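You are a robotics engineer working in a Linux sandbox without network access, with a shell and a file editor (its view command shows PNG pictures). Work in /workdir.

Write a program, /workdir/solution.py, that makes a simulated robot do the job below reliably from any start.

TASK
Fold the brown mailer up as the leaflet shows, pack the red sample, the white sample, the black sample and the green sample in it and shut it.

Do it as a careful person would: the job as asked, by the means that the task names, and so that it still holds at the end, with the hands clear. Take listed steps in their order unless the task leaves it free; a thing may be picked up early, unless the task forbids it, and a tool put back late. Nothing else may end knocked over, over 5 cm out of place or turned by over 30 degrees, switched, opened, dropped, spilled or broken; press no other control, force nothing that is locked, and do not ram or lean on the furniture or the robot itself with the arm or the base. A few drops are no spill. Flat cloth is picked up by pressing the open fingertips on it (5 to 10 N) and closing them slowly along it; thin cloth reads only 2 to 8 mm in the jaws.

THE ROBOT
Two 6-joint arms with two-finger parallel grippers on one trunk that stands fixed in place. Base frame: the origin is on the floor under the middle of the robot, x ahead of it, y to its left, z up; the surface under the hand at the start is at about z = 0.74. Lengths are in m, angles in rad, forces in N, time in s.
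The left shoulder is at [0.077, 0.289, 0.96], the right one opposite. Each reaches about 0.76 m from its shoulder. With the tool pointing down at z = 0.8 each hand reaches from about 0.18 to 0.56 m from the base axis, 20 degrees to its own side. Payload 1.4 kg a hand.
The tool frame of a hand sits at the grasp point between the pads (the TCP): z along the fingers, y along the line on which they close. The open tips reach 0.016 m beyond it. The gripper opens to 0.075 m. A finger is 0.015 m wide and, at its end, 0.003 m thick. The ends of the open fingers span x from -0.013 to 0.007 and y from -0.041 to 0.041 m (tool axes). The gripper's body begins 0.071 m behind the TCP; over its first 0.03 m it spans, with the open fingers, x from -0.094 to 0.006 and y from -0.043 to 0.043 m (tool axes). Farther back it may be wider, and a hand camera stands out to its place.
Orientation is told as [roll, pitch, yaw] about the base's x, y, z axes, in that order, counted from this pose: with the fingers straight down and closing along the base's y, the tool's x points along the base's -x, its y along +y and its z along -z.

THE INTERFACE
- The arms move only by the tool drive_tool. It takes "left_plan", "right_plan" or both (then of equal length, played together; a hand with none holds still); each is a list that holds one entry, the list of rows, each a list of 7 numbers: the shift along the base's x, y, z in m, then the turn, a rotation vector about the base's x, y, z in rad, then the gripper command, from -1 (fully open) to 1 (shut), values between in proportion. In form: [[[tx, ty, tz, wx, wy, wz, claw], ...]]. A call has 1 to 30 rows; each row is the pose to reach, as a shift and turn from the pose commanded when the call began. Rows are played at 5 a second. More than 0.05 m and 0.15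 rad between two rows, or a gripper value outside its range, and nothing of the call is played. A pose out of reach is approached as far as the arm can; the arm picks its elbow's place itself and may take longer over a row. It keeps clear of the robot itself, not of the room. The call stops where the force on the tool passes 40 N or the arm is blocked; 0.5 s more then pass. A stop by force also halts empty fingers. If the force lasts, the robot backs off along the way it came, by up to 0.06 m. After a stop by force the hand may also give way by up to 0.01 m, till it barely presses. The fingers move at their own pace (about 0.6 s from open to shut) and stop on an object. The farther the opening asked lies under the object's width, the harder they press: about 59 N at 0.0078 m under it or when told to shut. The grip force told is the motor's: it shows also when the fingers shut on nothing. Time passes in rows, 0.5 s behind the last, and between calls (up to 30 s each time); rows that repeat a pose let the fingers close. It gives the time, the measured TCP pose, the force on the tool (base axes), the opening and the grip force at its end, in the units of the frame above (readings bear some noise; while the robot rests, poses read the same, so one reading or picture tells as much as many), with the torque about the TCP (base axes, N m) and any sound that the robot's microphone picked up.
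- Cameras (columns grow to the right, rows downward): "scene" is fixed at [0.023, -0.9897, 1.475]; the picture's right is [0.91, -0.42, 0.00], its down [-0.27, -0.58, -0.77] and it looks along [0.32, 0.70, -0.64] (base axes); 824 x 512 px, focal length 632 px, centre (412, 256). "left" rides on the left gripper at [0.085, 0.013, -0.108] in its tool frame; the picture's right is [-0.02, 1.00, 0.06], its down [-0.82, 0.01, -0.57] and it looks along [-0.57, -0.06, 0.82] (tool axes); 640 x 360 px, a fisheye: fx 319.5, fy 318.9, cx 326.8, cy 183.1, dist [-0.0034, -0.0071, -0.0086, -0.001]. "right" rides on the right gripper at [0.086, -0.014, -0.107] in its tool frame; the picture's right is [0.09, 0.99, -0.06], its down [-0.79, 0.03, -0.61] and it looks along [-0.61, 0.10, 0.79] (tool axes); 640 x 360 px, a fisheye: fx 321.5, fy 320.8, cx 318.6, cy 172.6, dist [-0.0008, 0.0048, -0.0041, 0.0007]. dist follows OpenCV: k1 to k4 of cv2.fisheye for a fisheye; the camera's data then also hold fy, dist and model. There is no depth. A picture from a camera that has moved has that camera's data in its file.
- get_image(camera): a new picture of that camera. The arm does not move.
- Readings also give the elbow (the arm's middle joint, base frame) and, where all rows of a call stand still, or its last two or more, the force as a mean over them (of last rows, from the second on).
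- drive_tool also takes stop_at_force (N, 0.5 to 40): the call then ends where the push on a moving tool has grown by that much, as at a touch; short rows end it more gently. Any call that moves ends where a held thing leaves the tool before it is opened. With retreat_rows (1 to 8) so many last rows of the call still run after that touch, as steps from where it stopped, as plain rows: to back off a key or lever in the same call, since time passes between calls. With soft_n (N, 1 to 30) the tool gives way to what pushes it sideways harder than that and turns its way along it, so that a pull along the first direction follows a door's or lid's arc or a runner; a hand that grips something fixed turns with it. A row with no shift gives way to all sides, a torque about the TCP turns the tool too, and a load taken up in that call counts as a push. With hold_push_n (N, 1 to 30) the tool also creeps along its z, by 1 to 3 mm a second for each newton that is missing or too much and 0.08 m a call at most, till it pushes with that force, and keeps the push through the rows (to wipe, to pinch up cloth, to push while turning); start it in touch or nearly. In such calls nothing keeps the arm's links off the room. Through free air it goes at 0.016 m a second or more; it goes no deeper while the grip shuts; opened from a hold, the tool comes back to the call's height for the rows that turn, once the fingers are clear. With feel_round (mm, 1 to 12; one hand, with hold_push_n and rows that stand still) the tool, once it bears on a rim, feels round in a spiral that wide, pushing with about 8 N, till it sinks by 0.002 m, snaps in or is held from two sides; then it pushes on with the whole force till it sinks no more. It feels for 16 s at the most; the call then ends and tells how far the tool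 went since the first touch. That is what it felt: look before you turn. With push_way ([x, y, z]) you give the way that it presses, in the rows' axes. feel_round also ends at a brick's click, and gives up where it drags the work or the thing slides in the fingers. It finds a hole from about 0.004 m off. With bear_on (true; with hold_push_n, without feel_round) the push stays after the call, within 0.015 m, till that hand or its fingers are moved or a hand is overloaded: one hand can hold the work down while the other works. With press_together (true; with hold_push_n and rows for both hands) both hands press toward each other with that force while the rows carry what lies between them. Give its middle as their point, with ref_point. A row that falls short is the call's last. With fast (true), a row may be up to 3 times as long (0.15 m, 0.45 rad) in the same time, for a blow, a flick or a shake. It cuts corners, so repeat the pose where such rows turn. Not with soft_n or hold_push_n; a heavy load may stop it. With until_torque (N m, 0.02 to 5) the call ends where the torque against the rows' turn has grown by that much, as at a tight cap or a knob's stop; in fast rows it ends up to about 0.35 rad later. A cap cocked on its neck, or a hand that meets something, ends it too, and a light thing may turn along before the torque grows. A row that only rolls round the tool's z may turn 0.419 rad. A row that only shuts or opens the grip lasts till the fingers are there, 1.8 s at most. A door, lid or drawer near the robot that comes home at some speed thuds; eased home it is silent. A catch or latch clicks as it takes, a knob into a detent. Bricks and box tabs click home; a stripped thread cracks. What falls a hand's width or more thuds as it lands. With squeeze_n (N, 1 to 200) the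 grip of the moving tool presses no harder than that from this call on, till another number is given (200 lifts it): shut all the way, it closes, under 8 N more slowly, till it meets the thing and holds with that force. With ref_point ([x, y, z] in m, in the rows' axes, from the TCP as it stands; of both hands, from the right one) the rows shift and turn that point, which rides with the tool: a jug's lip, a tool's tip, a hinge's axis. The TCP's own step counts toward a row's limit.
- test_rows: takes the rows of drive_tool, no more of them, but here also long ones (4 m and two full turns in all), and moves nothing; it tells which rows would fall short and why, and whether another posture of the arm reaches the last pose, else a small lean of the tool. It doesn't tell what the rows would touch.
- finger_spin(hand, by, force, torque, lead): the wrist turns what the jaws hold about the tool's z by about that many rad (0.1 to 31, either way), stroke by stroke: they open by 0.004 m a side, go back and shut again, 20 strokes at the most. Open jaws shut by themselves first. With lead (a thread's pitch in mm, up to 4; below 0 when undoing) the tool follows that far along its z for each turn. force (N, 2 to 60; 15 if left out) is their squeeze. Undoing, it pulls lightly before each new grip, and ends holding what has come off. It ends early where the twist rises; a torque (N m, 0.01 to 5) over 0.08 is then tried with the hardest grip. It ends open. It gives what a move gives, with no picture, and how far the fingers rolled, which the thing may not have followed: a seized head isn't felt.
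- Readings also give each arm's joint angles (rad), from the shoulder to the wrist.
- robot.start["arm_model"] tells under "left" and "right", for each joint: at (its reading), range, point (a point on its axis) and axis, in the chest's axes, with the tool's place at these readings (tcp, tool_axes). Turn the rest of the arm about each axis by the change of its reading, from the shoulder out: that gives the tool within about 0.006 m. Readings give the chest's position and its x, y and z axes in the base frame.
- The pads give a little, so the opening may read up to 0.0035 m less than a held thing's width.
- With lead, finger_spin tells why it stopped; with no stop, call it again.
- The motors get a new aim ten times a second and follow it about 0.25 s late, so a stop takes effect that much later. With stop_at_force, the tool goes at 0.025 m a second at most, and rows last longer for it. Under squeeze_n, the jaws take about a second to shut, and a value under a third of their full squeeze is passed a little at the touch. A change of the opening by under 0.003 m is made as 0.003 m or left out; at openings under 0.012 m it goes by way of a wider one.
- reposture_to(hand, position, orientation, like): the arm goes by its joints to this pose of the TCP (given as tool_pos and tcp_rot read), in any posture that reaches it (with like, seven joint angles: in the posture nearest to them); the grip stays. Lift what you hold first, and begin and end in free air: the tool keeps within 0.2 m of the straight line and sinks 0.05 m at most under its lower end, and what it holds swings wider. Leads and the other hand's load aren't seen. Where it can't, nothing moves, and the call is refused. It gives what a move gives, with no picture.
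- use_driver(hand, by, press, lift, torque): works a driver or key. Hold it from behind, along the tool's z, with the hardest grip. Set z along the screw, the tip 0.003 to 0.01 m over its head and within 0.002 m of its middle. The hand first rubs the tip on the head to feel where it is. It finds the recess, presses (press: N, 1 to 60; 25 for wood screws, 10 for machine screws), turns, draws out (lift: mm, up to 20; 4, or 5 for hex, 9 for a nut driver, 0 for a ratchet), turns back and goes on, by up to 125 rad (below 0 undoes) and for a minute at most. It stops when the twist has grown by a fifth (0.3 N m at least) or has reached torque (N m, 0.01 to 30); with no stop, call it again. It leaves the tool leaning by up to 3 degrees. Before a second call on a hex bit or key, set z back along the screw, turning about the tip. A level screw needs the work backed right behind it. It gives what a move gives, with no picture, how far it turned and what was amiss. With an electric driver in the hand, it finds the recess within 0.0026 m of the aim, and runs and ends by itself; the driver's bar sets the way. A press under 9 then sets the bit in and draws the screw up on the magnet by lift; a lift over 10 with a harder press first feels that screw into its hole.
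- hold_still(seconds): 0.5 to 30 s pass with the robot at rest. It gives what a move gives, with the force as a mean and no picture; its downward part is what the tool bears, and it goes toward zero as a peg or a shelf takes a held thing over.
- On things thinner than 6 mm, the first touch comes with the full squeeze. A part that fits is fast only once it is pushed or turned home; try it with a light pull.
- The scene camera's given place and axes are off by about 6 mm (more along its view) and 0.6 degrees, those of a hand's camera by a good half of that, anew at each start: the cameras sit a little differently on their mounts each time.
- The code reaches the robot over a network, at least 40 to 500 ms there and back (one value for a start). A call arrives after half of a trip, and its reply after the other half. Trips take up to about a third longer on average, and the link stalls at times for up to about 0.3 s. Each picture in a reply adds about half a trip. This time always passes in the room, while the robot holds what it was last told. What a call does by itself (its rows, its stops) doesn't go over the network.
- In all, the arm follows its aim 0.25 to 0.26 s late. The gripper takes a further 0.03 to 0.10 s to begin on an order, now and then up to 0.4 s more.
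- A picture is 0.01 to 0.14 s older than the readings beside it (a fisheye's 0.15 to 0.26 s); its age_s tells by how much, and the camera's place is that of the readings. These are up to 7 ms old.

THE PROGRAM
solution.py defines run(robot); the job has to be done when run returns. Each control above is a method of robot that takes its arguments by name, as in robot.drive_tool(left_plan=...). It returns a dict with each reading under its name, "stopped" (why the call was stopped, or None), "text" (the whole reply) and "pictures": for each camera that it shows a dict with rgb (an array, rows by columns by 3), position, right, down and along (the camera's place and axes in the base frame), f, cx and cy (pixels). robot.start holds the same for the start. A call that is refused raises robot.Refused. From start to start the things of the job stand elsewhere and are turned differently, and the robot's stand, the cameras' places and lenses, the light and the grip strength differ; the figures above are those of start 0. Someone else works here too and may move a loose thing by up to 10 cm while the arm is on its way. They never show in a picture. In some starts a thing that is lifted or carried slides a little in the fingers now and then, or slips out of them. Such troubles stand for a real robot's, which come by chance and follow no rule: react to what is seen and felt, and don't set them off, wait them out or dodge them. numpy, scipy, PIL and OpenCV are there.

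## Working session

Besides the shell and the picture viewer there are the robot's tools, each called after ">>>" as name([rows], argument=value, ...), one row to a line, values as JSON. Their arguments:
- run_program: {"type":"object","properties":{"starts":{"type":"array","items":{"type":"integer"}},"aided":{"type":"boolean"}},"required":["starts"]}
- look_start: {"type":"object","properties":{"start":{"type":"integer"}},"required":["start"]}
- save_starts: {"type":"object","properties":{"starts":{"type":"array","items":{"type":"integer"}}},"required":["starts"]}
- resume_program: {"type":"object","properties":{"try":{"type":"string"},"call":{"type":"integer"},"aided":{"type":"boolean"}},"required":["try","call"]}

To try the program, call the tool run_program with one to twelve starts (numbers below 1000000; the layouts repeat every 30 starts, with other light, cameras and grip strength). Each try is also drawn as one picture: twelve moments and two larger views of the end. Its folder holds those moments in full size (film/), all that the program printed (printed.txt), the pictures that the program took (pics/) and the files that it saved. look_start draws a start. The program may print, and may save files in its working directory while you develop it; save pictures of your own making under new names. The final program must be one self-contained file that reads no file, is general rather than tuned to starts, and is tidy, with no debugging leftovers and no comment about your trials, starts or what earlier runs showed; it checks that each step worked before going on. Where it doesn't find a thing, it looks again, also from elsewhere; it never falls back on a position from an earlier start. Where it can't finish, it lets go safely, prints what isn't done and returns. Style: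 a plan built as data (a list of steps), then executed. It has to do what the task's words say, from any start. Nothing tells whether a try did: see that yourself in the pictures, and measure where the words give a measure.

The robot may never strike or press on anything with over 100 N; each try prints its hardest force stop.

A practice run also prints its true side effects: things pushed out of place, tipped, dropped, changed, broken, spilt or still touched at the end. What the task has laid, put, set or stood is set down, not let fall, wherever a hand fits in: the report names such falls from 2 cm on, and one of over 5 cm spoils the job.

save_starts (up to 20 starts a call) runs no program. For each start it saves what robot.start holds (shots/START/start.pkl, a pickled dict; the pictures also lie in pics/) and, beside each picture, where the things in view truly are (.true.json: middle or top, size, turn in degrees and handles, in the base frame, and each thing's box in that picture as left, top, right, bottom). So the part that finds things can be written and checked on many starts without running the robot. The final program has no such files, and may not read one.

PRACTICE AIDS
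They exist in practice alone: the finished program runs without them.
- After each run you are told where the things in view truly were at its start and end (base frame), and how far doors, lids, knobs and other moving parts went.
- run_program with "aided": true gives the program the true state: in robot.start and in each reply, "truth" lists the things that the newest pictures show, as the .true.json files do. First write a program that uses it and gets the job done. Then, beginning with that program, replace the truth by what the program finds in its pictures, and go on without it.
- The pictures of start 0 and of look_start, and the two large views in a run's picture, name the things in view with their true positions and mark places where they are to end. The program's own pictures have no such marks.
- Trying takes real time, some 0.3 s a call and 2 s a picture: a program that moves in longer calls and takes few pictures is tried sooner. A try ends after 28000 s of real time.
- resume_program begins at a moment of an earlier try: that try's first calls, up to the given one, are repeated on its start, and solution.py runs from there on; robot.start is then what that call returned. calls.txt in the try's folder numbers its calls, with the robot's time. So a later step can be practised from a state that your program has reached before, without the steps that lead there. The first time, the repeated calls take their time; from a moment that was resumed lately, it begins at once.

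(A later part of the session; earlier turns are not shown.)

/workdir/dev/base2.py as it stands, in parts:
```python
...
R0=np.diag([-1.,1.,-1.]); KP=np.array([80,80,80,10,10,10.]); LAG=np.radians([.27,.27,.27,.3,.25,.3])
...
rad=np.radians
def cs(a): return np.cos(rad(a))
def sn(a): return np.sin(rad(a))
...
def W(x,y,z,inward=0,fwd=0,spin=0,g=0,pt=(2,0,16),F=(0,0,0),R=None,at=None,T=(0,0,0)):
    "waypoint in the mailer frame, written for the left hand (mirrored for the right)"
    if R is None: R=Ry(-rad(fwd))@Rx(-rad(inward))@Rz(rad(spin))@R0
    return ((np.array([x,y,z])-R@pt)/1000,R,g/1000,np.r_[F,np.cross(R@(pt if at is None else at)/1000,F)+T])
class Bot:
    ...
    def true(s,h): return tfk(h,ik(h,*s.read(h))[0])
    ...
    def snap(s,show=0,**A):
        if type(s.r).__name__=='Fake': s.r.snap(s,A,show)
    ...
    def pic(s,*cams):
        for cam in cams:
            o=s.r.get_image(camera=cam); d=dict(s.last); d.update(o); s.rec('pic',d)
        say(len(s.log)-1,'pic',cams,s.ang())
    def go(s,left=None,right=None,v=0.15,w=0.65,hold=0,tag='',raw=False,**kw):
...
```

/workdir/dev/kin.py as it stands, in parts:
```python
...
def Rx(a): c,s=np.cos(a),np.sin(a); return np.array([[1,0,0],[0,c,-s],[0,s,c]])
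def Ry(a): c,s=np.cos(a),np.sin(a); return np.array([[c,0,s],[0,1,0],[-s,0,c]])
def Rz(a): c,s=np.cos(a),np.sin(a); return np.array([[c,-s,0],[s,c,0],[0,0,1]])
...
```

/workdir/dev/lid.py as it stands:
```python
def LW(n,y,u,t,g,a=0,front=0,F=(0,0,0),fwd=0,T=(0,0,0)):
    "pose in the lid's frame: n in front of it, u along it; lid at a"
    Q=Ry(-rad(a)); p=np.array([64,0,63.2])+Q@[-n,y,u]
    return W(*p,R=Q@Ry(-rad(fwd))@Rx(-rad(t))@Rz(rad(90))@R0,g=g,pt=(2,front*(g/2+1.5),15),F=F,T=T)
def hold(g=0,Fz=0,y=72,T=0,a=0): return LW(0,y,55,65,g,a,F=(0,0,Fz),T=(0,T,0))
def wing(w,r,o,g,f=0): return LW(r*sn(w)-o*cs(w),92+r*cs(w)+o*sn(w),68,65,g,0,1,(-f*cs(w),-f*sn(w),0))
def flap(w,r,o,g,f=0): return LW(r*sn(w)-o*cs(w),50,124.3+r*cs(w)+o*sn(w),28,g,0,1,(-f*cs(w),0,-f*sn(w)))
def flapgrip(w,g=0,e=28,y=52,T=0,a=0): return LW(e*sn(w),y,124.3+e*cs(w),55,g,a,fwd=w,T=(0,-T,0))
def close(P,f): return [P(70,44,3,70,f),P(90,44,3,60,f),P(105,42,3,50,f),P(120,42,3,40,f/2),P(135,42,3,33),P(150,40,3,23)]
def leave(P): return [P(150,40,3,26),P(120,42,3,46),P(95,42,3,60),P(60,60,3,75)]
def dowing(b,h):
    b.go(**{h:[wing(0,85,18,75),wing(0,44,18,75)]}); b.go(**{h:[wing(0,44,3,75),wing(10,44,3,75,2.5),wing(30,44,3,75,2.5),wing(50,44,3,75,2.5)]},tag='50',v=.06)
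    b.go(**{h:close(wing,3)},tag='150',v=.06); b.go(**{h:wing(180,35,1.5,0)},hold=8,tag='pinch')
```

View /workdir/tmp/a.png

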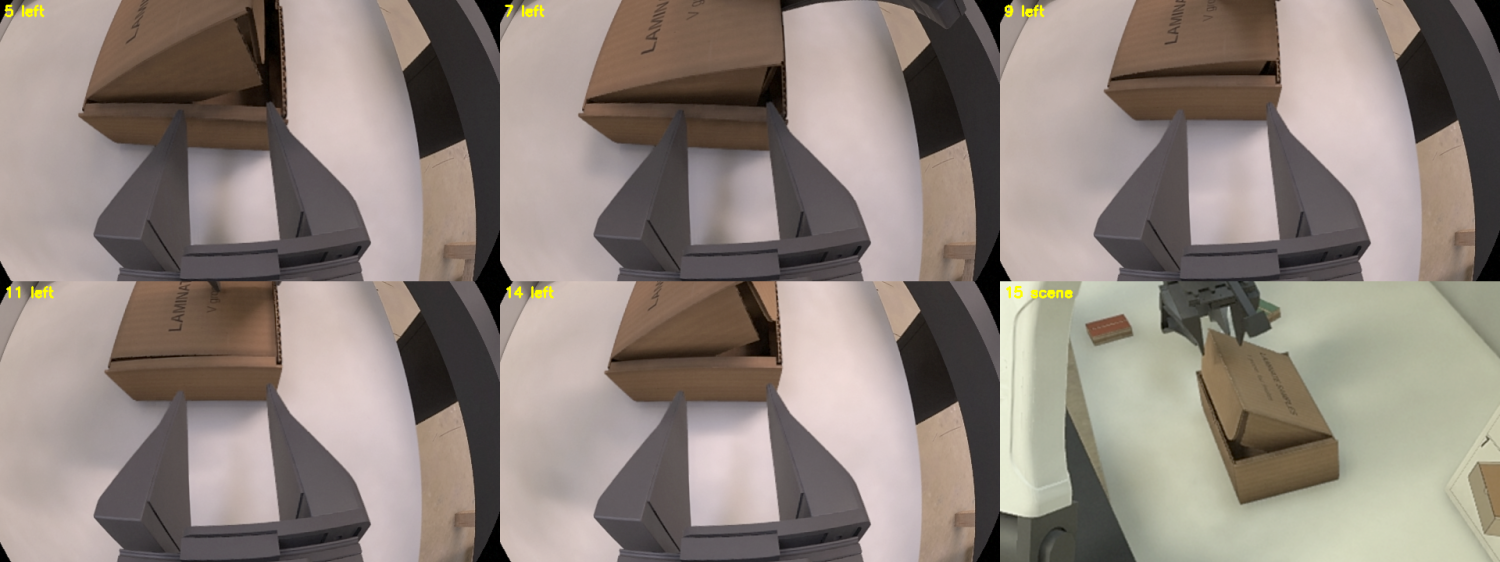

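```bash
cd /workdir
cat >> dev/lid.py <<'EOF'
def rim(up,Fz=0,out=0): return W(-28,101+out,64.5+up,55,spin=90,g=50,pt=(-2,0,16),F=(0,0,Fz))
def fork(a,u,g,lean,n=-2,f=2.2,y=0):
    Q=Ry(-rad(a)); p=np.array([64,0,63.2])+Q@[-n,y,u]
    return W(*p,R=Ry(-rad(lean))@Rx(-rad(20))@Rz(rad(-90))@R0,g=g,pt=(2,g/2+.5,15.5),F=Q@[-f,0,0])
def tuck(a,w,g,lean,o=2,r=36,MT=0,ML=0):
    "front fingertip on the flap"
    Q=Ry(-rad(a)); Z=Ry(-rad(a+w)); p=np.array([64,0,63.2])+Q@[0,0,124.3]+Z@[o,0,r]
    fn=MT*1000/r; ft=(ML*1000-fn*(r+124.3*cs(w)))/(124.3*sn(w))
    return W(*p,R=Ry(-rad(lean))@Rx(-rad(20))@Rz(rad(-90))@R0,g=g,pt=(4,-g/2-1,16),F=Z@[-fn,0,ft])
EOF
cat > dev/e9.py <<'EOF'
def main(b):
    b.snap(0,F=90,B=90,LID=0,**{s+k:90 for s in 'LR' for k in ('FE','BE','O','T','I')})
    b.go(left=[LW(0,190,100,58,60),hold(60,y=160),hold(60)],right=[LW(0,200,110,58,75),wing(0,95,18,75)],hold=1)
    b.go(left=[hold(0)],hold=3); b.go(left=hold(0,-6),tag='hold')
    dowing(b,'right')
    b.go(right=leave(wing)+[LW(10,170,120,60,60),flapgrip(0,60,35,130),flapgrip(0,60),flapgrip(0,60),flapgrip(0)],hold=3,tag='grip')
    b.go(left=hold(0,-6,T=.2),right=[flapgrip(w,T=.2) for w in (15,35,55,75,84)],hold=15,tag='turn')
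    b.go(left=hold(0,-6),right=[flapgrip(65,T=.1),flapgrip(44)],tag='back')
    w=flapgrip(44); w[3][:]=LW(0,52,124,55,0,fwd=44,F=(0,0,-6))[3]
    b.go(right=w,left=[hold(),hold(40),hold(40),hold(40,y=170)],tag='swap')
    dowing(b,'left')
    b.go(left=leave(wing)+[rim(25,0,40),rim(8),rim(3),rim(0),rim(0,-20)],tag='rim')
    b.go(right=[flapgrip(44),flapgrip(44,50),flapgrip(44,50),flapgrip(44,50,40,130),W(20,150,260,20,15,20,g=60),tuck(0,44,60,8,o=25)],tag='rel'); b.snap(0,TK=44,LW=94,RW=94)
    b.go(right=[tuck(0,44,60,0),tuck(4,70,60,0,MT=.1,ML=.08),tuck(8,95,56,0,MT=.18,ML=.13),tuck(14,106,46,0,MT=.2,ML=.17)],tag='14',v=.05,squeeze_n=10); b.pic('left')
    b.go(right=[tuck(25,110,40,0,MT=.1,ML=.18),tuck(35,112,38,0,ML=.2)],tag='35',v=.05); b.pic('left')
    b.go(right=[tuck(46,112,38,11,ML=.2),tuck(58,112,38,23,ML=.2)],tag='58',v=.05); b.pic('left')
    b.go(right=[tuck(70,112,38,34,ML=.22)],tag='70',v=.05); b.pic('left')
    b.go(right=[fork(74,88,50,24),fork(82,88,52,8)],tag='82',v=.05)
    b.go(right=[fork(90,88,52,0),fork(90,88,52,0,f=10)],left=[rim(0),rim(20,0,30)],hold=40,tag='90',v=.05); b.pic('left')
    b.go(right=[fork(90,88,52,0,f=0),fork(90,88,52,0,-80,0)],hold=3,tag='off'); b.pic('left')
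EOF
sed -i 's/hold=8,tag=.pinch.)/hold=3,tag="pinch")/' dev/lid.py
RES=038_start8:55 dev/mk dev/prim.py dev/lid.py dev/e9.py
```

```text
LIMIT right [477.3 -10.7 999.3] [ 34.6  54.2  19.2  87.5 -12.4 -49.5] -0.00 0.00
18 t49 rel r(-1 -1 -1|60) 
LIMIT right [472.6 -10.5 992.6] [ 34.4  57.7  13.4  91.8 -14.  -49.2] -0.08 -0.06
19 t52 14 r(-1 -2 1|46) 
32 pic ('left',) 
```

>>> resume_program(try="038_start8", call=55, aided=true)

```text
start 8: the program ran to its end; ended at 282 s after 32 calls; force stops 0; side effects: none; picture: runs/046_start8/film.png
truly, at the start (base frame, m): brown mailer middle [0.391, -0.007, 0.748], turned -92.0 degrees; red sample middle [0.28, 0.346, 0.756], turned 0.0 degrees; brown mailer inside top [0.395, -0.007, 0.75], turned -92.0 degrees; white sample middle [0.41, -0.377, 0.756], turned -148.0 degrees; black sample middle [0.283, -0.264, 0.756], turned 177.0 degrees; green sample middle [0.507, 0.285, 0.756], turned -67.0 degrees; brown mailer left front ear middle [0.302, 0.125, 0.748], turned to -0.0 degrees (shut 90.0, open 0.0); brown mailer right front ear middle [0.293, -0.132, 0.748], turned to -0.0 degrees (shut 90.0, open 0.0); brown mailer right outer wall middle [0.387, -0.142, 0.748], turned to 0.0 degrees (shut 90.0, open 0.0); brown mailer right wall top middle [0.386, -0.176, 0.748], turned to 0.0 degrees (shut 90.0, open 0.0); brown mailer left outer wall middle [0.396, 0.128, 0.748], turned to 0.0 degrees (shut 90.0, open 0.0); brown mailer left wall top middle [0.397, 0.163, 0.748], turned to 0.0 degrees (shut 90.0, open 0.0); brown mailer right inner wall middle [0.385, -0.211, 0.748], turned to 0.0 degrees (shut 90.0, open 0.0); brown mailer left inner wall middle [0.398, 0.197, 0.748], turned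 to 0.0 degrees (shut 90.0, open 0.0); brown mailer front wall middle [0.296, -0.003, 0.748], turned to 0.0 degrees (shut 90.0, open 0.0); brown mailer right back ear middle [0.481, -0.138, 0.748], turned to 0.0 degrees (shut 90.0, open 0.0)
truly, at the end (base frame, m): brown mailer middle [0.404, -0.02, 0.748], turned -93.0 degrees; red sample middle [0.28, 0.346, 0.756], turned 0.0 degrees; white sample middle [0.41, -0.377, 0.756], turned -148.0 degrees; black sample middle [0.283, -0.264, 0.756], turned 177.0 degrees; green sample middle [0.507, 0.285, 0.756], turned -67.0 degrees; brown mailer tuck flap middle [0.335, -0.016, 0.878], turned to 39.8 degrees (shut 90.0, open 0.0); brown mailer left wall top middle [0.41, 0.08, 0.811], turned to 92.9 degrees (shut 90.0, open 0.0); brown mailer left lid wing middle [0.406, 0.071, 0.827], turned to 92.5 degrees (shut 90.0, open 0.0); brown mailer left outer wall middle [0.41, 0.083, 0.78], turned to 89.6 degrees (shut 90.0, open 0.0); brown mailer lid middle [0.415, -0.021, 0.846], turned to 54.8 degrees (shut 90.0, open 0.0); brown mailer left inner wall middle [0.41, 0.076, 0.78], turned to 86.5 degrees (shut 90.0, open 0.0); brown mailer front wall middle [0.34, -0.016, 0.78], turned to 90.8 degrees (shut 90.0, open 0.0); brown mailer right lid wing middle [0.395, -0.112, 0.827], turned to 90.0 degrees (shut 90.0, open 0.0); brown mailer right wall top middle [0.398, -0.12, 0.811], turned to 93.2 degrees (shut 90.0, open 0.0); brown mailer right front ear middle [0.363, -0.118, 0.778], turned to 89.6 degrees (shut 90.0, open 0.0); brown mailer right inner wall middle [0.398, -0.116, 0.78], turned to 86.2 degrees (shut 90.0, open 0.0)
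truly, parts that move: brown mailer left front ear turns from 90 (shut) to 0 (open) degrees: -0 at the start, -0 to 89.6 on the way, 89.6 at the end; brown mailer right front ear turns from 90 (shut) to 0 (open) degrees: -0 at the start, -0 to 89.6 on the way, 89.6 at the end; brown mailer right outer wall turns from 90 (shut) to 0 (open) degrees: 0 at the start, 0 to 89.6 on the way, 89.6 at the end; brown mailer right wall top turns from 90 (shut) to 0 (open) degrees: 0 at the start, 0 to 93.2 on the way, 93.2 at the end; brown mailer left outer wall turns from 90 (shut) to 0 (open) degrees: 0 at the start, 0 to 89.6 on the way, 89.6 at the end; brown mailer left wall top turns from 90 (shut) to 0 (open) degrees: 0 at the start, 0 to 93 on the way, 92.9 at the end; brown mailer right inner wall turns from 90 (shut) to 0 (open) degrees: 0 at the start, 0 to 86.2 on the way, 86.2 at the end; brown mailer left inner wall turns from 90 (shut) to 0 (open) degrees: 0 at the start, 0 to 86.5 on the way, 86.5 at the end
```

```bash
cd /workdir && dev/o 2>&1 | tail -40
```

```text
runs/046_start8/ 08:23
3 t216 hold l(2 0 -1|2) B90 LBE90 LFE90 LI86 LW-1 LO90 LT93 RW-1 @[0.394, -0.011, 0.749] -92.0 0
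5 t220 50 r(-0 0 -2|74) LW2 LID1 RBE90 RW45 RT93 @[0.39, -0.008, 0.748] -94.0 0
6 t222 150 r(1 3 -2|24) LW1 LID0 RW151 @[0.393, -0.01, 0.749] -92.0 0
7 t223 pinch r(-1 3 -2|7) RW172
8 t229 grip r(2 -2 -3|2) RW90
9 t235 turn l(-1 -1 -1|2) r(2 -0 -2|2) LID1 TK82 @[0.392, -0.011, 0.748] -93.0 0
10 t237 back l(-1 -1 -1|2) r(2 1 -2|2) TK43 @[0.393, -0.011, 0.748] -92.0 0
11 t240 swap l(-1 1 2|40) r(2 2 -4|2) TK44
13 t243 50 l(-3 -0 -2|74) LW44 TK43 @[0.391, -0.011, 0.748] -91.0 0
14 t245 150 l(-0 5 -3|24) LW148 LID0 TK44 @[0.391, -0.011, 0.748] -92.0 0
15 t247 pinch l(-3 5 -3|5) B91 LW172 TK45 @[0.391, -0.013, 0.749] -92.0 1
16 t251 rim l(-19 22 -60|50) F90 LW93 LID-1 @[0.391, -0.013, 0.748] -92.0 0
18 t259 rel r(6 -5 -1|59) TK44
LIMIT right [472.6 -11.5 992.6] [ 34.3  57.7  13.4  91.8 -14.  -49.3] -0.08 -0.06
19 t262 14 r(5 -1 9|48) LW92 LID15 TK99 @[0.386, -0.016, 0.748] -94.0 0
20 pic ('left',) 
21 t264 35 r(-14 -0 -2|38) LID48 TK74 @[0.398, -0.019, 0.748] -94.0 0
22 pic ('left',) 
23 t266 58 r(-8 0 -5|38) LID70 TK65 @[0.405, -0.021, 0.748] -94.0 0
24 pic ('left',) 
25 t267 70 r(-5 1 -3|38) LID79 TK63 @[0.408, -0.022, 0.748] -94.0 0
26 pic ('left',) 
27 t269 82 r(-3 1 -2|53) LID84 TK52 @[0.409, -0.022, 0.748] -94.0 0
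29 t280 90 l(1 1 -0|50) r(-3 2 3|53) F91 LID87 TK38 @[0.408, -0.022, 0.748] -94.0 0
30 pic ('left',) 
31 t282 off r(-0 1 -2|53) LID55 TK40 @[0.404, -0.02, 0.748] -93.0 0
32 pic ('left',) 
87 282.4 s get_image
```

View /workdir/tmp/a.png

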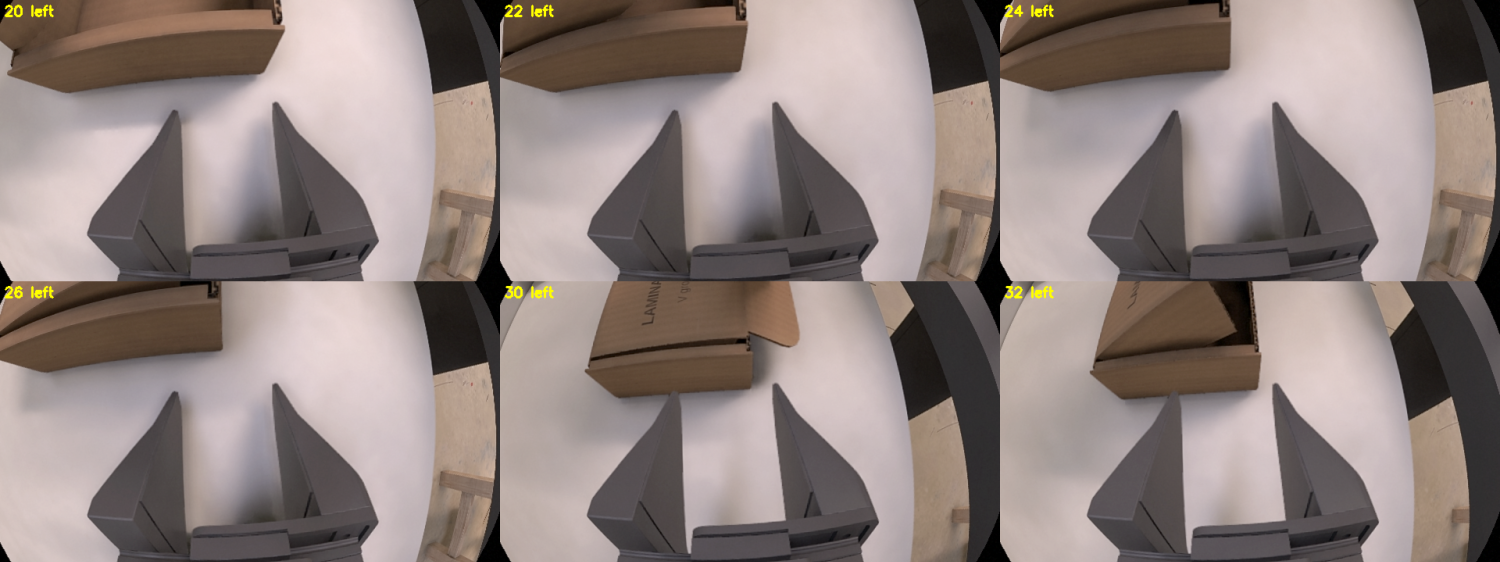

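```bash
cd /workdir && cat > dev/e5.py <<'EOF'
def main(b):
    b.c=np.array([.391,-.013,.748]); b.snap(0,F=90,B=90,LID=0,TK=44,LW=93,RW=90,**{s+k:90 for s in 'LR' for k in ('FE','BE','O','T','I')})
    b.go(left=[rim(-55,0,25),rim(25,0,25),rim(8),rim(3),rim(0),rim(0,-20)],tag='rim')
    T=lambda a,w,g,lean,**k: tuck(a,w,g,lean,r=42,**k); MT=.2
    b.go(right=[T(0,44,60,6),T(3,70,60,3,MT=.1,ML=.06),T(6,95,56,0,MT=.18,ML=.1),T(10,112,52,0,MT=MT,ML=.12)],tag='10',v=.05,squeeze_n=10)
    for i in range(2):
        dz=b.true('right')[0][2]-b.want['right'][0][2]; MT+=dz*10
        b.go(right=[T(10,112,52,0,MT=MT,ML=.12)],tag='MT%.2f'%MT)
    b.pic('scene')
    b.go(right=[T(22,112,50,0,MT=MT,ML=.17),T(34,112,49,0,MT=MT,ML=.19)],tag='34',v=.05); b.pic('left')
    b.go(right=[T(46,112,49,12,MT=MT*.8,ML=.2),T(58,112,49,24,MT=MT*.6,ML=.2)],tag='58',v=.05); b.pic('left')
    b.go(right=[T(69,112,49,34,MT=MT*.5,ML=.22)],tag='69',v=.05); b.pic('left')
    b.go(right=[fork(74,82,54,24),fork(82,82,56,8)],tag='82',v=.05)
    b.go(right=[fork(90,82,56,0),fork(90,82,56,0,f=10)],left=[rim(0),rim(20,0,30)],hold=40,tag='90',v=.05); b.pic('left')
    b.go(right=[fork(90,82,56,0,f=0),fork(90,82,56,0,-80,0)],hold=3,tag='off'); b.pic('left')
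EOF
RES=046_start8:73 dev/mk dev/prim.py dev/lid.py dev/e5.py
```

```text
   TABLE 0.0 2 left f4+1
1 t4 rim l(-2 -2 -2|50) 
17 pic ('left',) 
```

>>> resume_program(try="046_start8", call=73, aided=true)

```text
start 8: the program ran to its end; ended at 291 s after 19 calls; force stops 0; side effects: sample box lid is still touched; sample box flap is still touched; picture: runs/047_start8/film.png
truly, at the start (base frame, m): brown mailer middle [0.391, -0.007, 0.748], turned -92.0 degrees; red sample middle [0.28, 0.346, 0.756], turned 0.0 degrees; brown mailer inside top [0.395, -0.007, 0.75], turned -92.0 degrees; white sample middle [0.41, -0.377, 0.756], turned -148.0 degrees; black sample middle [0.283, -0.264, 0.756], turned 177.0 degrees; green sample middle [0.507, 0.285, 0.756], turned -67.0 degrees; brown mailer left front ear middle [0.302, 0.125, 0.748], turned to -0.0 degrees (shut 90.0, open 0.0); brown mailer right front ear middle [0.293, -0.132, 0.748], turned to -0.0 degrees (shut 90.0, open 0.0); brown mailer right outer wall middle [0.387, -0.142, 0.748], turned to 0.0 degrees (shut 90.0, open 0.0); brown mailer right wall top middle [0.386, -0.176, 0.748], turned to 0.0 degrees (shut 90.0, open 0.0); brown mailer left outer wall middle [0.396, 0.128, 0.748], turned to 0.0 degrees (shut 90.0, open 0.0); brown mailer left wall top middle [0.397, 0.163, 0.748], turned to 0.0 degrees (shut 90.0, open 0.0); brown mailer right inner wall middle [0.385, -0.211, 0.748], turned to 0.0 degrees (shut 90.0, open 0.0); brown mailer left inner wall middle [0.398, 0.197, 0.748], turned to 0.0 degrees (shut 90.0, open 0.0); brown mailer front wall middle [0.296, -0.003, 0.748], turned to 0.0 degrees (shut 90.0, open 0.0); brown mailer right back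 ear middle [0.481, -0.138, 0.748], turned to 0.0 degrees (shut 90.0, open 0.0)
truly, at the end (base frame, m): brown mailer middle [0.3, -0.021, 0.758], turned -92.0 degrees; red sample middle [0.28, 0.346, 0.756], turned 0.0 degrees; brown mailer inside top [0.304, -0.021, 0.759], turned -92.0 degrees; white sample middle [0.41, -0.377, 0.756], turned -148.0 degrees; black sample middle [0.283, -0.264, 0.756], turned 177.0 degrees; green sample middle [0.507, 0.285, 0.756], turned -67.0 degrees; brown mailer tuck flap middle [0.343, -0.023, 0.943], turned to 73.9 degrees (shut 90.0, open 0.0); brown mailer lid middle [0.371, -0.024, 0.873], turned to 8.9 degrees (shut 90.0, open 0.0); brown mailer left lid wing middle [0.351, 0.068, 0.874], turned to 92.5 degrees (shut 90.0, open 0.0); brown mailer left wall top middle [0.313, 0.079, 0.82], turned to 92.8 degrees (shut 90.0, open 0.0); brown mailer left outer wall middle [0.309, 0.082, 0.789], turned to 89.6 degrees (shut 90.0, open 0.0); brown mailer left inner wall middle [0.309, 0.075, 0.789], turned to 86.6 degrees (shut 90.0, open 0.0); brown mailer right lid wing middle [0.344, -0.115, 0.874], turned to 90.0 degrees (shut 90.0, open 0.0); brown mailer back wall middle [0.368, -0.024, 0.78], turned to 90.6 degrees (shut 90.0, open 0.0); brown mailer right wall top middle [0.305, -0.122, 0.82], turned to 93.1 degrees (shut 90.0, open 0.0); brown mailer front wall middle [0.241, -0.019, 0.798], turned to 89.9 degrees (shut 90.0, open 0.0)
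truly, parts that move: brown mailer left front ear turns from 90 (shut) to 0 (open) degrees: -0 at the start, -0 to 90.2 on the way, 89.6 at the end; brown mailer right front ear turns from 90 (shut) to 0 (open) degrees: -0 at the start, -0 to 89.6 on the way, 89.6 at the end; brown mailer right outer wall turns from 90 (shut) to 0 (open) degrees: 0 at the start, 0 to 89.6 on the way, 89.6 at the end; brown mailer right wall top turns from 90 (shut) to 0 (open) degrees: 0 at the start, 0 to 93.2 on the way, 93.1 at the end; brown mailer left outer wall turns from 90 (shut) to 0 (open) degrees: 0 at the start, 0 to 90.4 on the way, 89.6 at the end; brown mailer left wall top turns from 90 (shut) to 0 (open) degrees: 0 at the start, 0 to 93 on the way, 92.8 at the end; brown mailer right inner wall turns from 90 (shut) to 0 (open) degrees: 0 at the start, 0 to 86.1 on the way, 86.1 at the end; brown mailer left inner wall turns from 90 (shut) to 0 (open) degrees: 0 at the start, 0 to 86.6 on the way, 86.6 at the end
```

```bash
cd /workdir && dev/o 2>&1 | tail -40
```

```text
runs/047_start8/ 08:28
1 t262 rim l(1 2 -2|50) B90 F90 LBE90 LFE90 LI86 LW93 LO90 LT93 LID-1 TK44 @[0.391, -0.013, 0.748] -92.0 0
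2 t265 10 r(3 -1 4|53) LID13 RW90 TK111
3 t266 MT0.24 r(4 -1 2|53) TK116
4 t267 MT0.26 r(5 1 1|53) TK117
5 pic ('scene',) 
   NOTE ['stopped in row 6 (right hand): the held thing left the tool; the commanded pose is now the measured one']
7 t271 34 l(2 -1 -2|50) r(39 -1 2|47) B91 LW92 LID4 TK126 @[0.392, -0.012, 0.748] -92.0 0
8 pic ('left',) 
9 t273 58 r(32 -0 19|47) LID27 @[0.389, -0.014, 0.748] -94.0 0
10 pic ('left',) 
11 t275 69 r(29 0 26|47) LID37 TK127
12 pic ('left',) TK128
13 t276 82 r(42 -5 34|66) LID27 TK86
15 t287 90 l(-2 5 -13|50) r(51 -6 35|66) LI87 LID21 TK96 @[0.388, -0.013, 0.748] -94.0 0
16 pic ('left',) 
   NOTE ['stopped in row 7 (right hand): the held thing left the tool; the commanded pose is now the measured one']
18 t290 off l(0 1 -0|50) r(1 2 -0|55) LID9 TK74 @[0.3, -0.021, 0.758] -92.0 9
19 pic ('left',) 
92 290.6 s get_image
```

View /workdir/tmp/a.png

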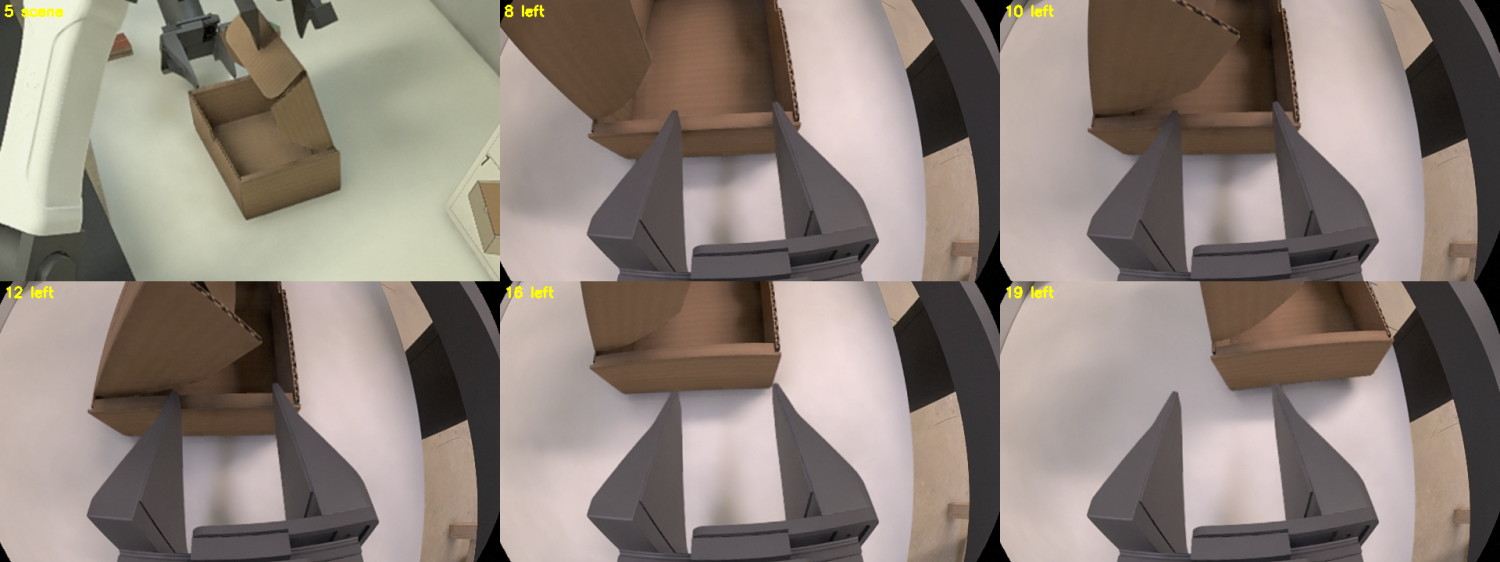

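```bash
cd /workdir && sed -i 's/Rx(-rad(20))@Rz(rad(-90))/Rx(-rad(26))@Rz(rad(-90))/' dev/lid.py && cat > dev/e5.py <<'EOF'
def main(b):
    b.c=np.array([.391,-.013,.748]); b.snap(0,F=90,B=90,LID=0,TK=44,LW=93,RW=90,**{s+k:90 for s in 'LR' for k in ('FE','BE','O','T','I')})
    b.go(left=[rim(-55,0,25),rim(25,0,25),rim(8),rim(3),rim(0),rim(0,-20)],tag='rim')
    T=lambda a,w,lean,**k: tuck(a,w,68,lean,r=35,**k); MT=.2
    b.go(right=[T(0,44,8,o=12),T(0,44,8),T(3,70,8,MT=.1,ML=.06),T(6,95,6,MT=.18,ML=.1),T(10,110,4,MT=MT,ML=.12)],tag='10',v=.05,squeeze_n=10)
    b.go(right=[T(22,110,2,MT=MT,ML=.17),T(34,110,2,MT=MT,ML=.19)],tag='34',v=.05); b.pic('left')
    b.go(right=[T(46,110,8,MT=MT,ML=.2),T(58,110,18,MT=MT*.9,ML=.2)],tag='58',v=.05); b.pic('left')
    b.go(right=[T(70,110,28,MT=MT*.9,ML=.22)],tag='70',v=.05); b.pic('left')
    b.go(right=[T(73,106,14,MT=MT*.5,ML=.3)],tag='73',v=.05)
    b.go(right=[fork(78,56,75,4,f=4),fork(84,58,75,-2,f=5)],tag='84',v=.05); b.pic('left')
    b.go(right=[fork(90,58,75,-4,f=6),fork(90,58,75,-4,f=14)],left=[rim(0),rim(20,0,30)],hold=40,tag='90',v=.05); b.pic('left')
    b.go(right=[fork(90,58,75,-4,f=0),fork(90,58,75,0,-80,0)],hold=3,tag='off'); b.pic('left')
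EOF
RES=046_start8:73 dev/mk dev/prim.py dev/lid.py dev/e5.py
```

```text
   TABLE 0.0 2 left f4+1
1 t4 rim l(-2 -2 -2|50) 
16 pic ('left',) 
```

>>> resume_program(try="046_start8", call=73, aided=true)

```text
start 8: the program ran to its end; ended at 287 s after 16 calls; force stops 0; side effects: none; picture: runs/048_start8/film.png
truly, at the start (base frame, m): brown mailer middle [0.391, -0.007, 0.748], turned -92.0 degrees; red sample middle [0.28, 0.346, 0.756], turned 0.0 degrees; brown mailer inside top [0.395, -0.007, 0.75], turned -92.0 degrees; white sample middle [0.41, -0.377, 0.756], turned -148.0 degrees; black sample middle [0.283, -0.264, 0.756], turned 177.0 degrees; green sample middle [0.507, 0.285, 0.756], turned -67.0 degrees; brown mailer left front ear middle [0.302, 0.125, 0.748], turned to -0.0 degrees (shut 90.0, open 0.0); brown mailer right front ear middle [0.293, -0.132, 0.748], turned to -0.0 degrees (shut 90.0, open 0.0); brown mailer right outer wall middle [0.387, -0.142, 0.748], turned to 0.0 degrees (shut 90.0, open 0.0); brown mailer right wall top middle [0.386, -0.176, 0.748], turned to 0.0 degrees (shut 90.0, open 0.0); brown mailer left outer wall middle [0.396, 0.128, 0.748], turned to 0.0 degrees (shut 90.0, open 0.0); brown mailer left wall top middle [0.397, 0.163, 0.748], turned to 0.0 degrees (shut 90.0, open 0.0); brown mailer right inner wall middle [0.385, -0.211, 0.748], turned to 0.0 degrees (shut 90.0, open 0.0); brown mailer left inner wall middle [0.398, 0.197, 0.748], turned to 0.0 degrees (shut 90.0, open 0.0); brown mailer front wall middle [0.296, -0.003, 0.748], turned to 0.0 degrees (shut 90.0, open 0.0); brown mailer right back ear middle [0.481, -0.138, 0.748], turned to 0.0 degrees (shut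 90.0, open 0.0)
truly, at the end (base frame, m): red sample middle [0.28, 0.346, 0.756], turned 0.0 degrees; white sample middle [0.41, -0.377, 0.756], turned -148.0 degrees; black sample middle [0.283, -0.264, 0.756], turned 177.0 degrees; green sample middle [0.507, 0.285, 0.756], turned -67.0 degrees; brown mailer left wall top middle [0.396, 0.087, 0.811], turned to 92.6 degrees (shut 90.0, open 0.0); brown mailer left outer wall middle [0.396, 0.091, 0.78], turned to 89.6 degrees (shut 90.0, open 0.0); brown mailer left lid wing middle [0.396, 0.078, 0.785], turned to 92.5 degrees (shut 90.0, open 0.0); brown mailer left inner wall middle [0.396, 0.083, 0.78], turned to 86.7 degrees (shut 90.0, open 0.0); brown mailer lid middle [0.399, -0.013, 0.809], turned to 90.9 degrees (shut 90.0, open 0.0); brown mailer front wall middle [0.334, -0.014, 0.78], turned to 89.2 degrees (shut 90.0, open 0.0); brown mailer tuck flap middle [0.337, -0.014, 0.779], turned to 88.7 degrees (shut 90.0, open 0.0); brown mailer right wall top middle [0.4, -0.113, 0.811], turned to 93.1 degrees (shut 90.0, open 0.0); brown mailer right lid wing middle [0.4, -0.105, 0.785], turned to 90.0 degrees (shut 90.0, open 0.0); brown mailer right front ear middle [0.365, -0.114, 0.779], turned to 89.6 degrees (shut 90.0, open 0.0); brown mailer right inner wall middle [0.4, -0.109, 0.78], turned to 86.2 degrees (shut 90.0, open 0.0); brown mailer back wall middle [0.462, -0.012, 0.78], turned to 91.2 degrees (shut 90.0, open 0.0)
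truly, parts that move: brown mailer left front ear turns from 90 (shut) to 0 (open) degrees: -0 at the start, -0 to 89.8 on the way, 89.8 at the end; brown mailer right front ear turns from 90 (shut) to 0 (open) degrees: -0 at the start, -0 to 89.6 on the way, 89.6 at the end; brown mailer right outer wall turns from 90 (shut) to 0 (open) degrees: 0 at the start, 0 to 0 on the way, 0 at the end; brown mailer right wall top turns from 90 (shut) to 0 (open) degrees: 0 at the start, 0 to 93.2 on the way, 93.1 at the end; brown mailer left outer wall turns from 90 (shut) to 0 (open) degrees: 0 at the start, 0 to 90.2 on the way, 89.6 at the end; brown mailer left wall top turns from 90 (shut) to 0 (open) degrees: 0 at the start, 0 to 92.9 on the way, 92.6 at the end; brown mailer right inner wall turns from 90 (shut) to 0 (open) degrees: 0 at the start, 0 to 86.2 on the way, 86.2 at the end; brown mailer left inner wall turns from 90 (shut) to 0 (open) degrees: 0 at the start, 0 to 86.7 on the way, 86.7 at the end
```

```bash
cd /workdir && dev/o 2>&1 | tail -40
```

```text
runs/048_start8/ 08:31
1 t262 rim l(1 2 -2|50) B90 F90 LFE90 LI86 LW93 LO90 LT93 LID-1 RW90 TK44 @[0.391, -0.013, 0.748] -92.0 0
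2 t265 10 r(3 2 7|68) B91 LID13 TK99
3 t267 34 r(-2 2 -3|68) LID42 RT93 TK111
4 pic ('left',) 
5 t269 58 r(-2 2 -4|68) B90 LW92 LID68 TK105
6 pic ('left',) 
7 t270 70 r(0 4 -4|68) LID79 RI86 TK100 @[0.394, -0.013, 0.748] -91.0 0
8 pic ('left',) LI87 TK98 @[0.396, -0.013, 0.748] -90.0 0
9 t272 73 r(5 6 -4|68) LID81 TK97 @[0.398, -0.013, 0.748] -89.0 0
10 t273 84 r(4 5 -4|75) F89 LID87 TK93
11 pic ('left',) 
13 t284 90 l(-0 -0 2|50) r(3 7 -4|75) LID91 TK89
14 pic ('left',) 
15 t287 off r(-2 -0 -1|75) 
16 pic ('left',) 
89 286.9 s get_image
```

View /workdir/tmp/a.png

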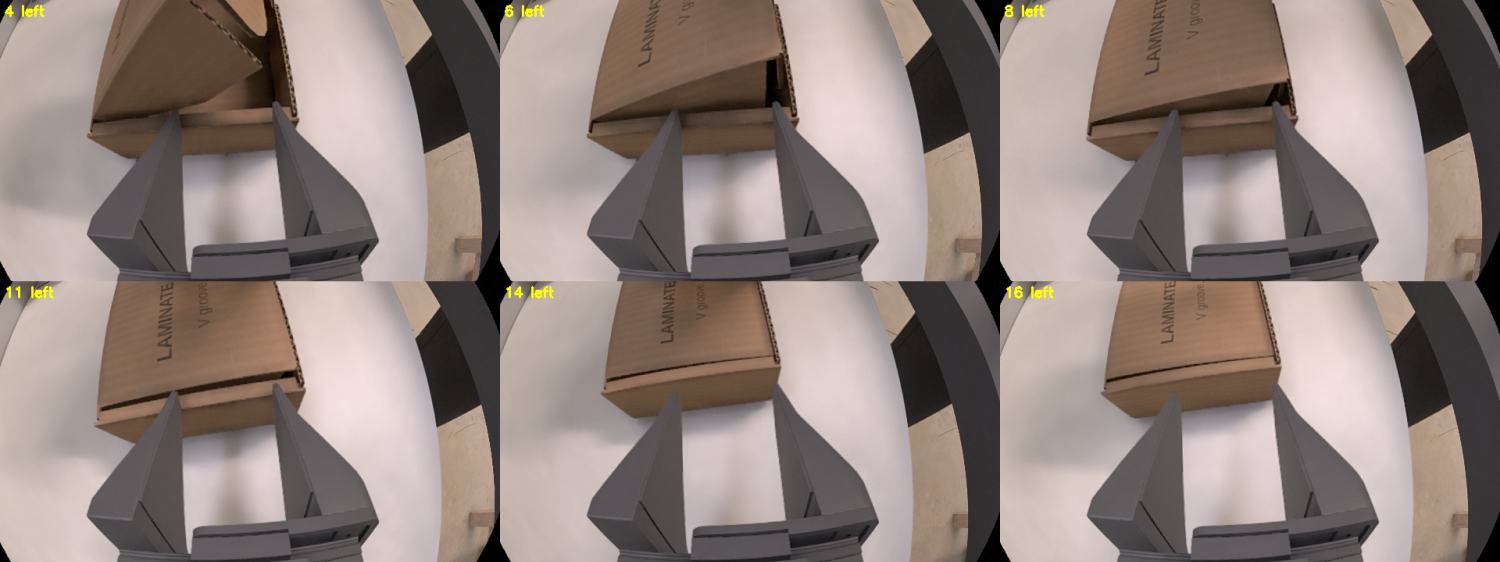

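```bash
cd /workdir && cp dev/e5.py dev/e10.py
cat dev/util.py dev/flat.py tmp/rect.py tmp/tips3.py tmp/cal4.py; python - <<'EOF'
import json,glob,collections
C=collections.Counter()
for s in range(30):
    N=set()
    for f in glob.glob('/workdir/shots/%d/pics/*.true.json'%s):
        d=json.load(open(f)); d=d if isinstance(d,list) else d.get('things',d)
        N|={t['name'] for t in d if not t['name'].startswith('brown mailer ')}
    C.update(N)
print(C)
EOF
```

```text
import json,numpy as np,pickle,cv2
def proj(cam,P):
    P=np.asarray(P,float); d=P-np.asarray(cam['position'])
    x=d@np.asarray(cam['right']); y=d@np.asarray(cam['down']); z=d@np.asarray(cam['along'])
    if cam.get('model')=='fisheye':
        r=np.hypot(x,y)+1e-12; th=np.arctan2(r,z); k=cam['dist']
        td=th*(1+k[0]*th**2+k[1]*th**4+k[2]*th**6+k[3]*th**8)
        return np.stack([cam['cx']+cam['f']*td*x/r,cam['cy']+cam['fy']*td*y/r],-1)
    return np.stack([cam['cx']+cam['f']*x/z,cam['cy']+cam['f']*y/z],-1)
def truth(s):
    T={}
    for c in ['scene','left','right']:
        for t in json.load(open(f'/workdir/shots/{s}/pics/000_{c}.true.json'))['things']: T[t['name']]=t
    return T
def pose(s):
    T=truth(s); m=T['brown mailer']; c=np.array(m['centre'])
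    try:
        u=np.array(T['brown mailer left inner wall']['centre'])-np.array(T['brown mailer right inner wall']['centre'])
    except KeyError: 
        a=np.radians(m['yaw']+180); u=np.array([np.cos(a),np.sin(a),0])
    u[2]=0;u/=np.linalg.norm(u); R=np.array([np.cross(u,[0,0,1]),u,[0,0,1]]).T
    return c,R
def start(s): return pickle.load(open(f'/workdir/shots/{s}/start.pkl','rb'))
import numpy as np,cv2
from scipy.ndimage import map_coordinates
from scipy.spatial.transform import Rotation as Rot
from scipy.optimize import least_squares
from util import proj
HALF=[(-126.4,10),(-126.4,100),(-124.5,100),(-121.5,133),(-110,160),(-68,160),(-64.5,160),(-64.5,166),(-60.5,166),(-58.5,233),(-45,233),(-45,236),(-22,236),(-22,233),(22,233),(22,236),(45,236),(45,233),(58.5,233),(60.5,166),(64.5,166),(64.5,160),(68,160),(110,160),(121.5,133),(124.5,100),(127,100),(129,92),(131,103),(138.5,114),(148,124),(163,135),(182,145.7),(226.5,145.7),(244,92),(251.5,92),(251.5,88),(293,87),(303,83),(308,72)]
OUT=np.array(HALF+[(x,-y) for x,y in HALF[::-1]])/1000
def samples(step=0.005):
    P=[];N=[];I=[]
    for i in range(len(OUT)-1):
        a,b=OUT[i],OUT[i+1]; L=np.linalg.norm(b-a)
        if L<0.012: continue
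        n=max(1,int((L-0.006)/step)); t=(b-a)/L
        for u in np.linspace(0.004,L-0.004,n): P.append(a+t*u); N.append([-t[1],t[0]]); I.append(i)
    return np.c_[np.array(P),np.zeros(len(P))],np.c_[np.array(N),np.zeros(len(P))],np.array(I)
P0,N0,I0=samples()
def camR(cam): return np.array([cam['right'],cam['down'],cam['along']]).T
def moved(cam,x):
    c=dict(cam); R=Rot.from_rotvec(x[3:]).as_matrix()@camR(cam); c['position']=cam['position']+x[:3]; c['right'],c['down'],c['along']=R.T; return c
def feat(rgb):
    f=cv2.GaussianBlur(rgb.astype(np.float32),(0,0),0.8)+4
    return np.log(f[...,0]/f[...,2]),f
def fit(cam,c,R,prior=(0.02,0.1)):
    br,f=feat(cam['rgb']); x=np.zeros(6); lum=f.mean(2)
    P=c+P0@R.T; N=N0@R.T
    for rng in (40,30,20,10,5,3,3):
        cm=moved(cam,x); facing=((cm['position']-P)*N).sum(1)>0
        Q=P+np.where(facing,-.0015,.0015)[:,None]*R[:,2]
        u=proj(cm,Q); t=proj(cm,Q+np.cross(N,R[:,2])*1e-3)-u; n=np.c_[-t[:,1],t[:,0]]; n/=np.linalg.norm(n,axis=1)[:,None]
        n*=np.sign(((proj(cm,Q+N*1e-3)-u)*n).sum(1))[:,None]
        s=np.arange(-rng-5,rng+5.01,.5); U=u[:,None]+n[:,None]*s[None,:,None]
        g=lambda im: map_coordinates(im,[U[...,1],U[...,0]],order=1,cval=np.nan)
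        B=g(f[...,2]); C=g(br)
        dB=(B[:,11:-9]-B[:,9:-11]); dC=C[:,2:-18]-C[:,18:-2]
        sc=np.nan_to_num(dB*(dC>0.25)*(B[:,18:-2]>B[:,2:-18]*1.3)); k=sc.argmax(1); ar=np.arange(len(k)); ok=(sc[ar,k]>4)&(k>0)&(k<sc.shape[1]-1)
        k=np.clip(k,1,sc.shape[1]-2); a,b_,c_=dB[ar,k-1],dB[ar,k],dB[ar,k+1]
        d=s[10:-10][k]+np.nan_to_num(np.clip(.25*(a-c_)/(a-2*b_+c_-1e-6),-.5,.5)); tg=u+n*d[:,None]
        if ok.sum()<15: return None
        res=lambda x: np.r_[((proj(moved(cam,x),Q[ok])-tg[ok])*n[ok]).sum(1),x[:3]/prior[0]*rng/3,x[3:]/prior[1]]
        sol=least_squares(res,x,loss='cauchy',f_scale=rng/6,x_scale=[.001]*3+[.003]*3); x=sol.x
    r=((proj(moved(cam,x),Q)-tg)*n).sum(1); scale=((proj(cm,Q+N*1e-3)-u)*n).sum(1)
    return dict(x=x,ok=ok,r=r,mm=-r/scale,scale=scale,cam=moved(cam,x),sd=np.sqrt(np.diag(np.linalg.inv(sol.jac.T@sol.jac)))*0.5)
import sys; sys.path.insert(0,'dev')
from util import *
out=[]
for s,cn in [(13,'scene'),(8,'left'),(22,'scene'),(8,'right')]:
    c,R=pose(s); cam=start(s)['pictures'][cn]
    X,Y=np.meshgrid(np.arange(330,-150,-0.625),np.arange(260,-260,-0.625),indexing='ij')
    P=c+(np.stack([X,Y,0*X+1.5],-1)/1000)@R.T
    uv=proj(cam,P).astype(np.float32)
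    out.append(cv2.remap(cam['rgb'],uv[...,0],uv[...,1],cv2.INTER_CUBIC))
cv2.imwrite('tmp/a.png',np.vstack([np.hstack(out[:2]),np.hstack(out[2:])])[...,::-1])
import sys; sys.path.insert(0,'dev')
from util import *; from flat import *; from kin import *
from scipy import ndimage as ndi
np.set_printoptions(precision=2,suppress=True,linewidth=200)
R0=np.diag([-1.,1,-1])
def apex(rgb,u):
    u=np.round(u).astype(int)-[25,22]; w=cv2.resize(rgb[u[1]:u[1]+50,u[0]:u[0]+50].max(2).astype(np.float32),None,fx=4,fy=4,interpolation=cv2.INTER_CUBIC)
    lo=np.percentile(w[-30:],15); thr=(lo+np.percentile(w[:40],30))/2
    for it in range(2):
        lab,n=ndi.label(w<thr); k=np.bincount(lab[-1][lab[-1]>0]).argmax(); r,c=np.nonzero(lab==k); top=r<r.min()+12
        a=np.array([c[top].mean(),r[top].mean()-6.5]); i,j=int(a[1]),int(a[0]); thr=(np.median(w[max(0,i-20):max(1,i-10),j-8:j+8])+np.median(w[i+16:i+30,j-4:j+4]))/2
    return u+(a+.5)/4-.5
if __name__=='__main__':
  D=[]
  for s in range(30):
    d=start(s)
    for h in ('left','right'):
        cam=d['pictures'][h]; p=np.array(d[h+'_tool_pos']); Rt=Rot.from_euler('xyz',d[h+'_tcp_rot']).as_matrix()@R0; o=d[h+'_opening']/2+.0015
        P=lambda x: np.array([p+Rt@[x[0]+sg*x[3],x[1]+sg*o,x[2]] for sg in (-1,1)])
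        try:
            U=np.array([apex(cam['rgb'],u) for u in proj(cam,P([.008,0,.017,0]))])
            x=least_squares(lambda x:(proj(cam,P(x))-U).ravel(),[.008,0,.017,0]).x; D.append(np.r_[x,camR(cam).T@Rt@(x[:3]-[.008,0,.017])]*1000)
        except Exception as e: print(s,h,e)
  D=np.array(D); print(np.percentile(D,[2,16,50,84,98],axis=0)); ok=abs(D[:,3])<1; print(ok.sum(),D[ok].mean(0),D[ok].std(0))
import sys,os; sys.path[:0]=['dev','tmp']
exec(open('tmp/cal3.py').read().split('for s in (8')[0])
QM=np.array([0,.7,1.5,.7,0,0])
for h in ('left','right'):
  DD=[pickle.load(open('tmp/cal%d.pkl'%s,'rb')) for s in (8,38,68)]
  D=[(i,)+d for i,(o,t) in enumerate(DD) for d in o[h]]; U=[np.median(t[h],0) for o,t in DD]
  Q=np.array([d[1] for d in D]); G=np.array([grav(h,q) for q in Q]); Qc=Q-QM; LG=np.array([d[5] for d in D])
  FE={'g':(G-G.mean(0),.01),'sg':(np.tanh(G/.05),.01),'lag':(np.tanh(LG/.002),.01),'lin':(Qc,.03),'sq':(Qc**2,.03),'cu':(Qc**3,.03)}
  for use in (['lin','base'],):
    base='base' in use; use=[u for u in use if u!='base']
    def res(x,show=False):
        o=[];t={};J=[]; X=x[30:].reshape(-1,6)
        for n,(i,q,cp,cR,cm,lag,P) in enumerate(D):
            qq=q+x[:6]+sum(X[k]*FE[u][0][n] for k,u in enumerate(use)); p2,R2=fk(h,qq); m=x[6+6*i:12+6*i]
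            B=rv(x[27:30]); b0=np.array([.06,.3*SIDE[h],.96]); p2=b0+B@(p2-b0)+x[24:27]; R2=B@R2
            cp2=cp+m[:3]; cR2=rv(m[3:])@cR; Rm=camR(cm)@cR2.T; pm=cm['position']-Rm@cp2
            o.append(np.r_[(p2-pm)*1000,np.degrees(Rot.from_matrix(R2@Rm.T).as_rotvec())*4]); t[i]=(cm,pm+P@Rm.T)
        if show: print(h,use,base,'rms',np.sqrt(np.mean(np.array(o)**2,0)),'max',np.abs(o).max(0)[:3])
        return np.r_[np.ravel(o),np.ravel([proj(*t[i])-U[i] for i in t])*3,x[:6]/.04,x[6:24]/np.tile([.004]*3+[.006]*3,3),x[24:30]/(.005 if base else 1e-6),np.ravel([X[k]/FE[u][1] for k,u in enumerate(use)])]
    x=least_squares(res,np.zeros(30+6*len(use)),max_nfev=6).x; res(x,True)
  print(np.degrees(x[:6]),x[24:27]*1000,np.degrees(x[27:30]));print(np.degrees(x[30:]).reshape(-1,6))
Counter({'black sample': 30, 'brown mailer': 30, 'red sample': 30, 'green sample': 30, 'white sample': 30, 'white spirit bottle': 2, 'leaflet': 1})
```

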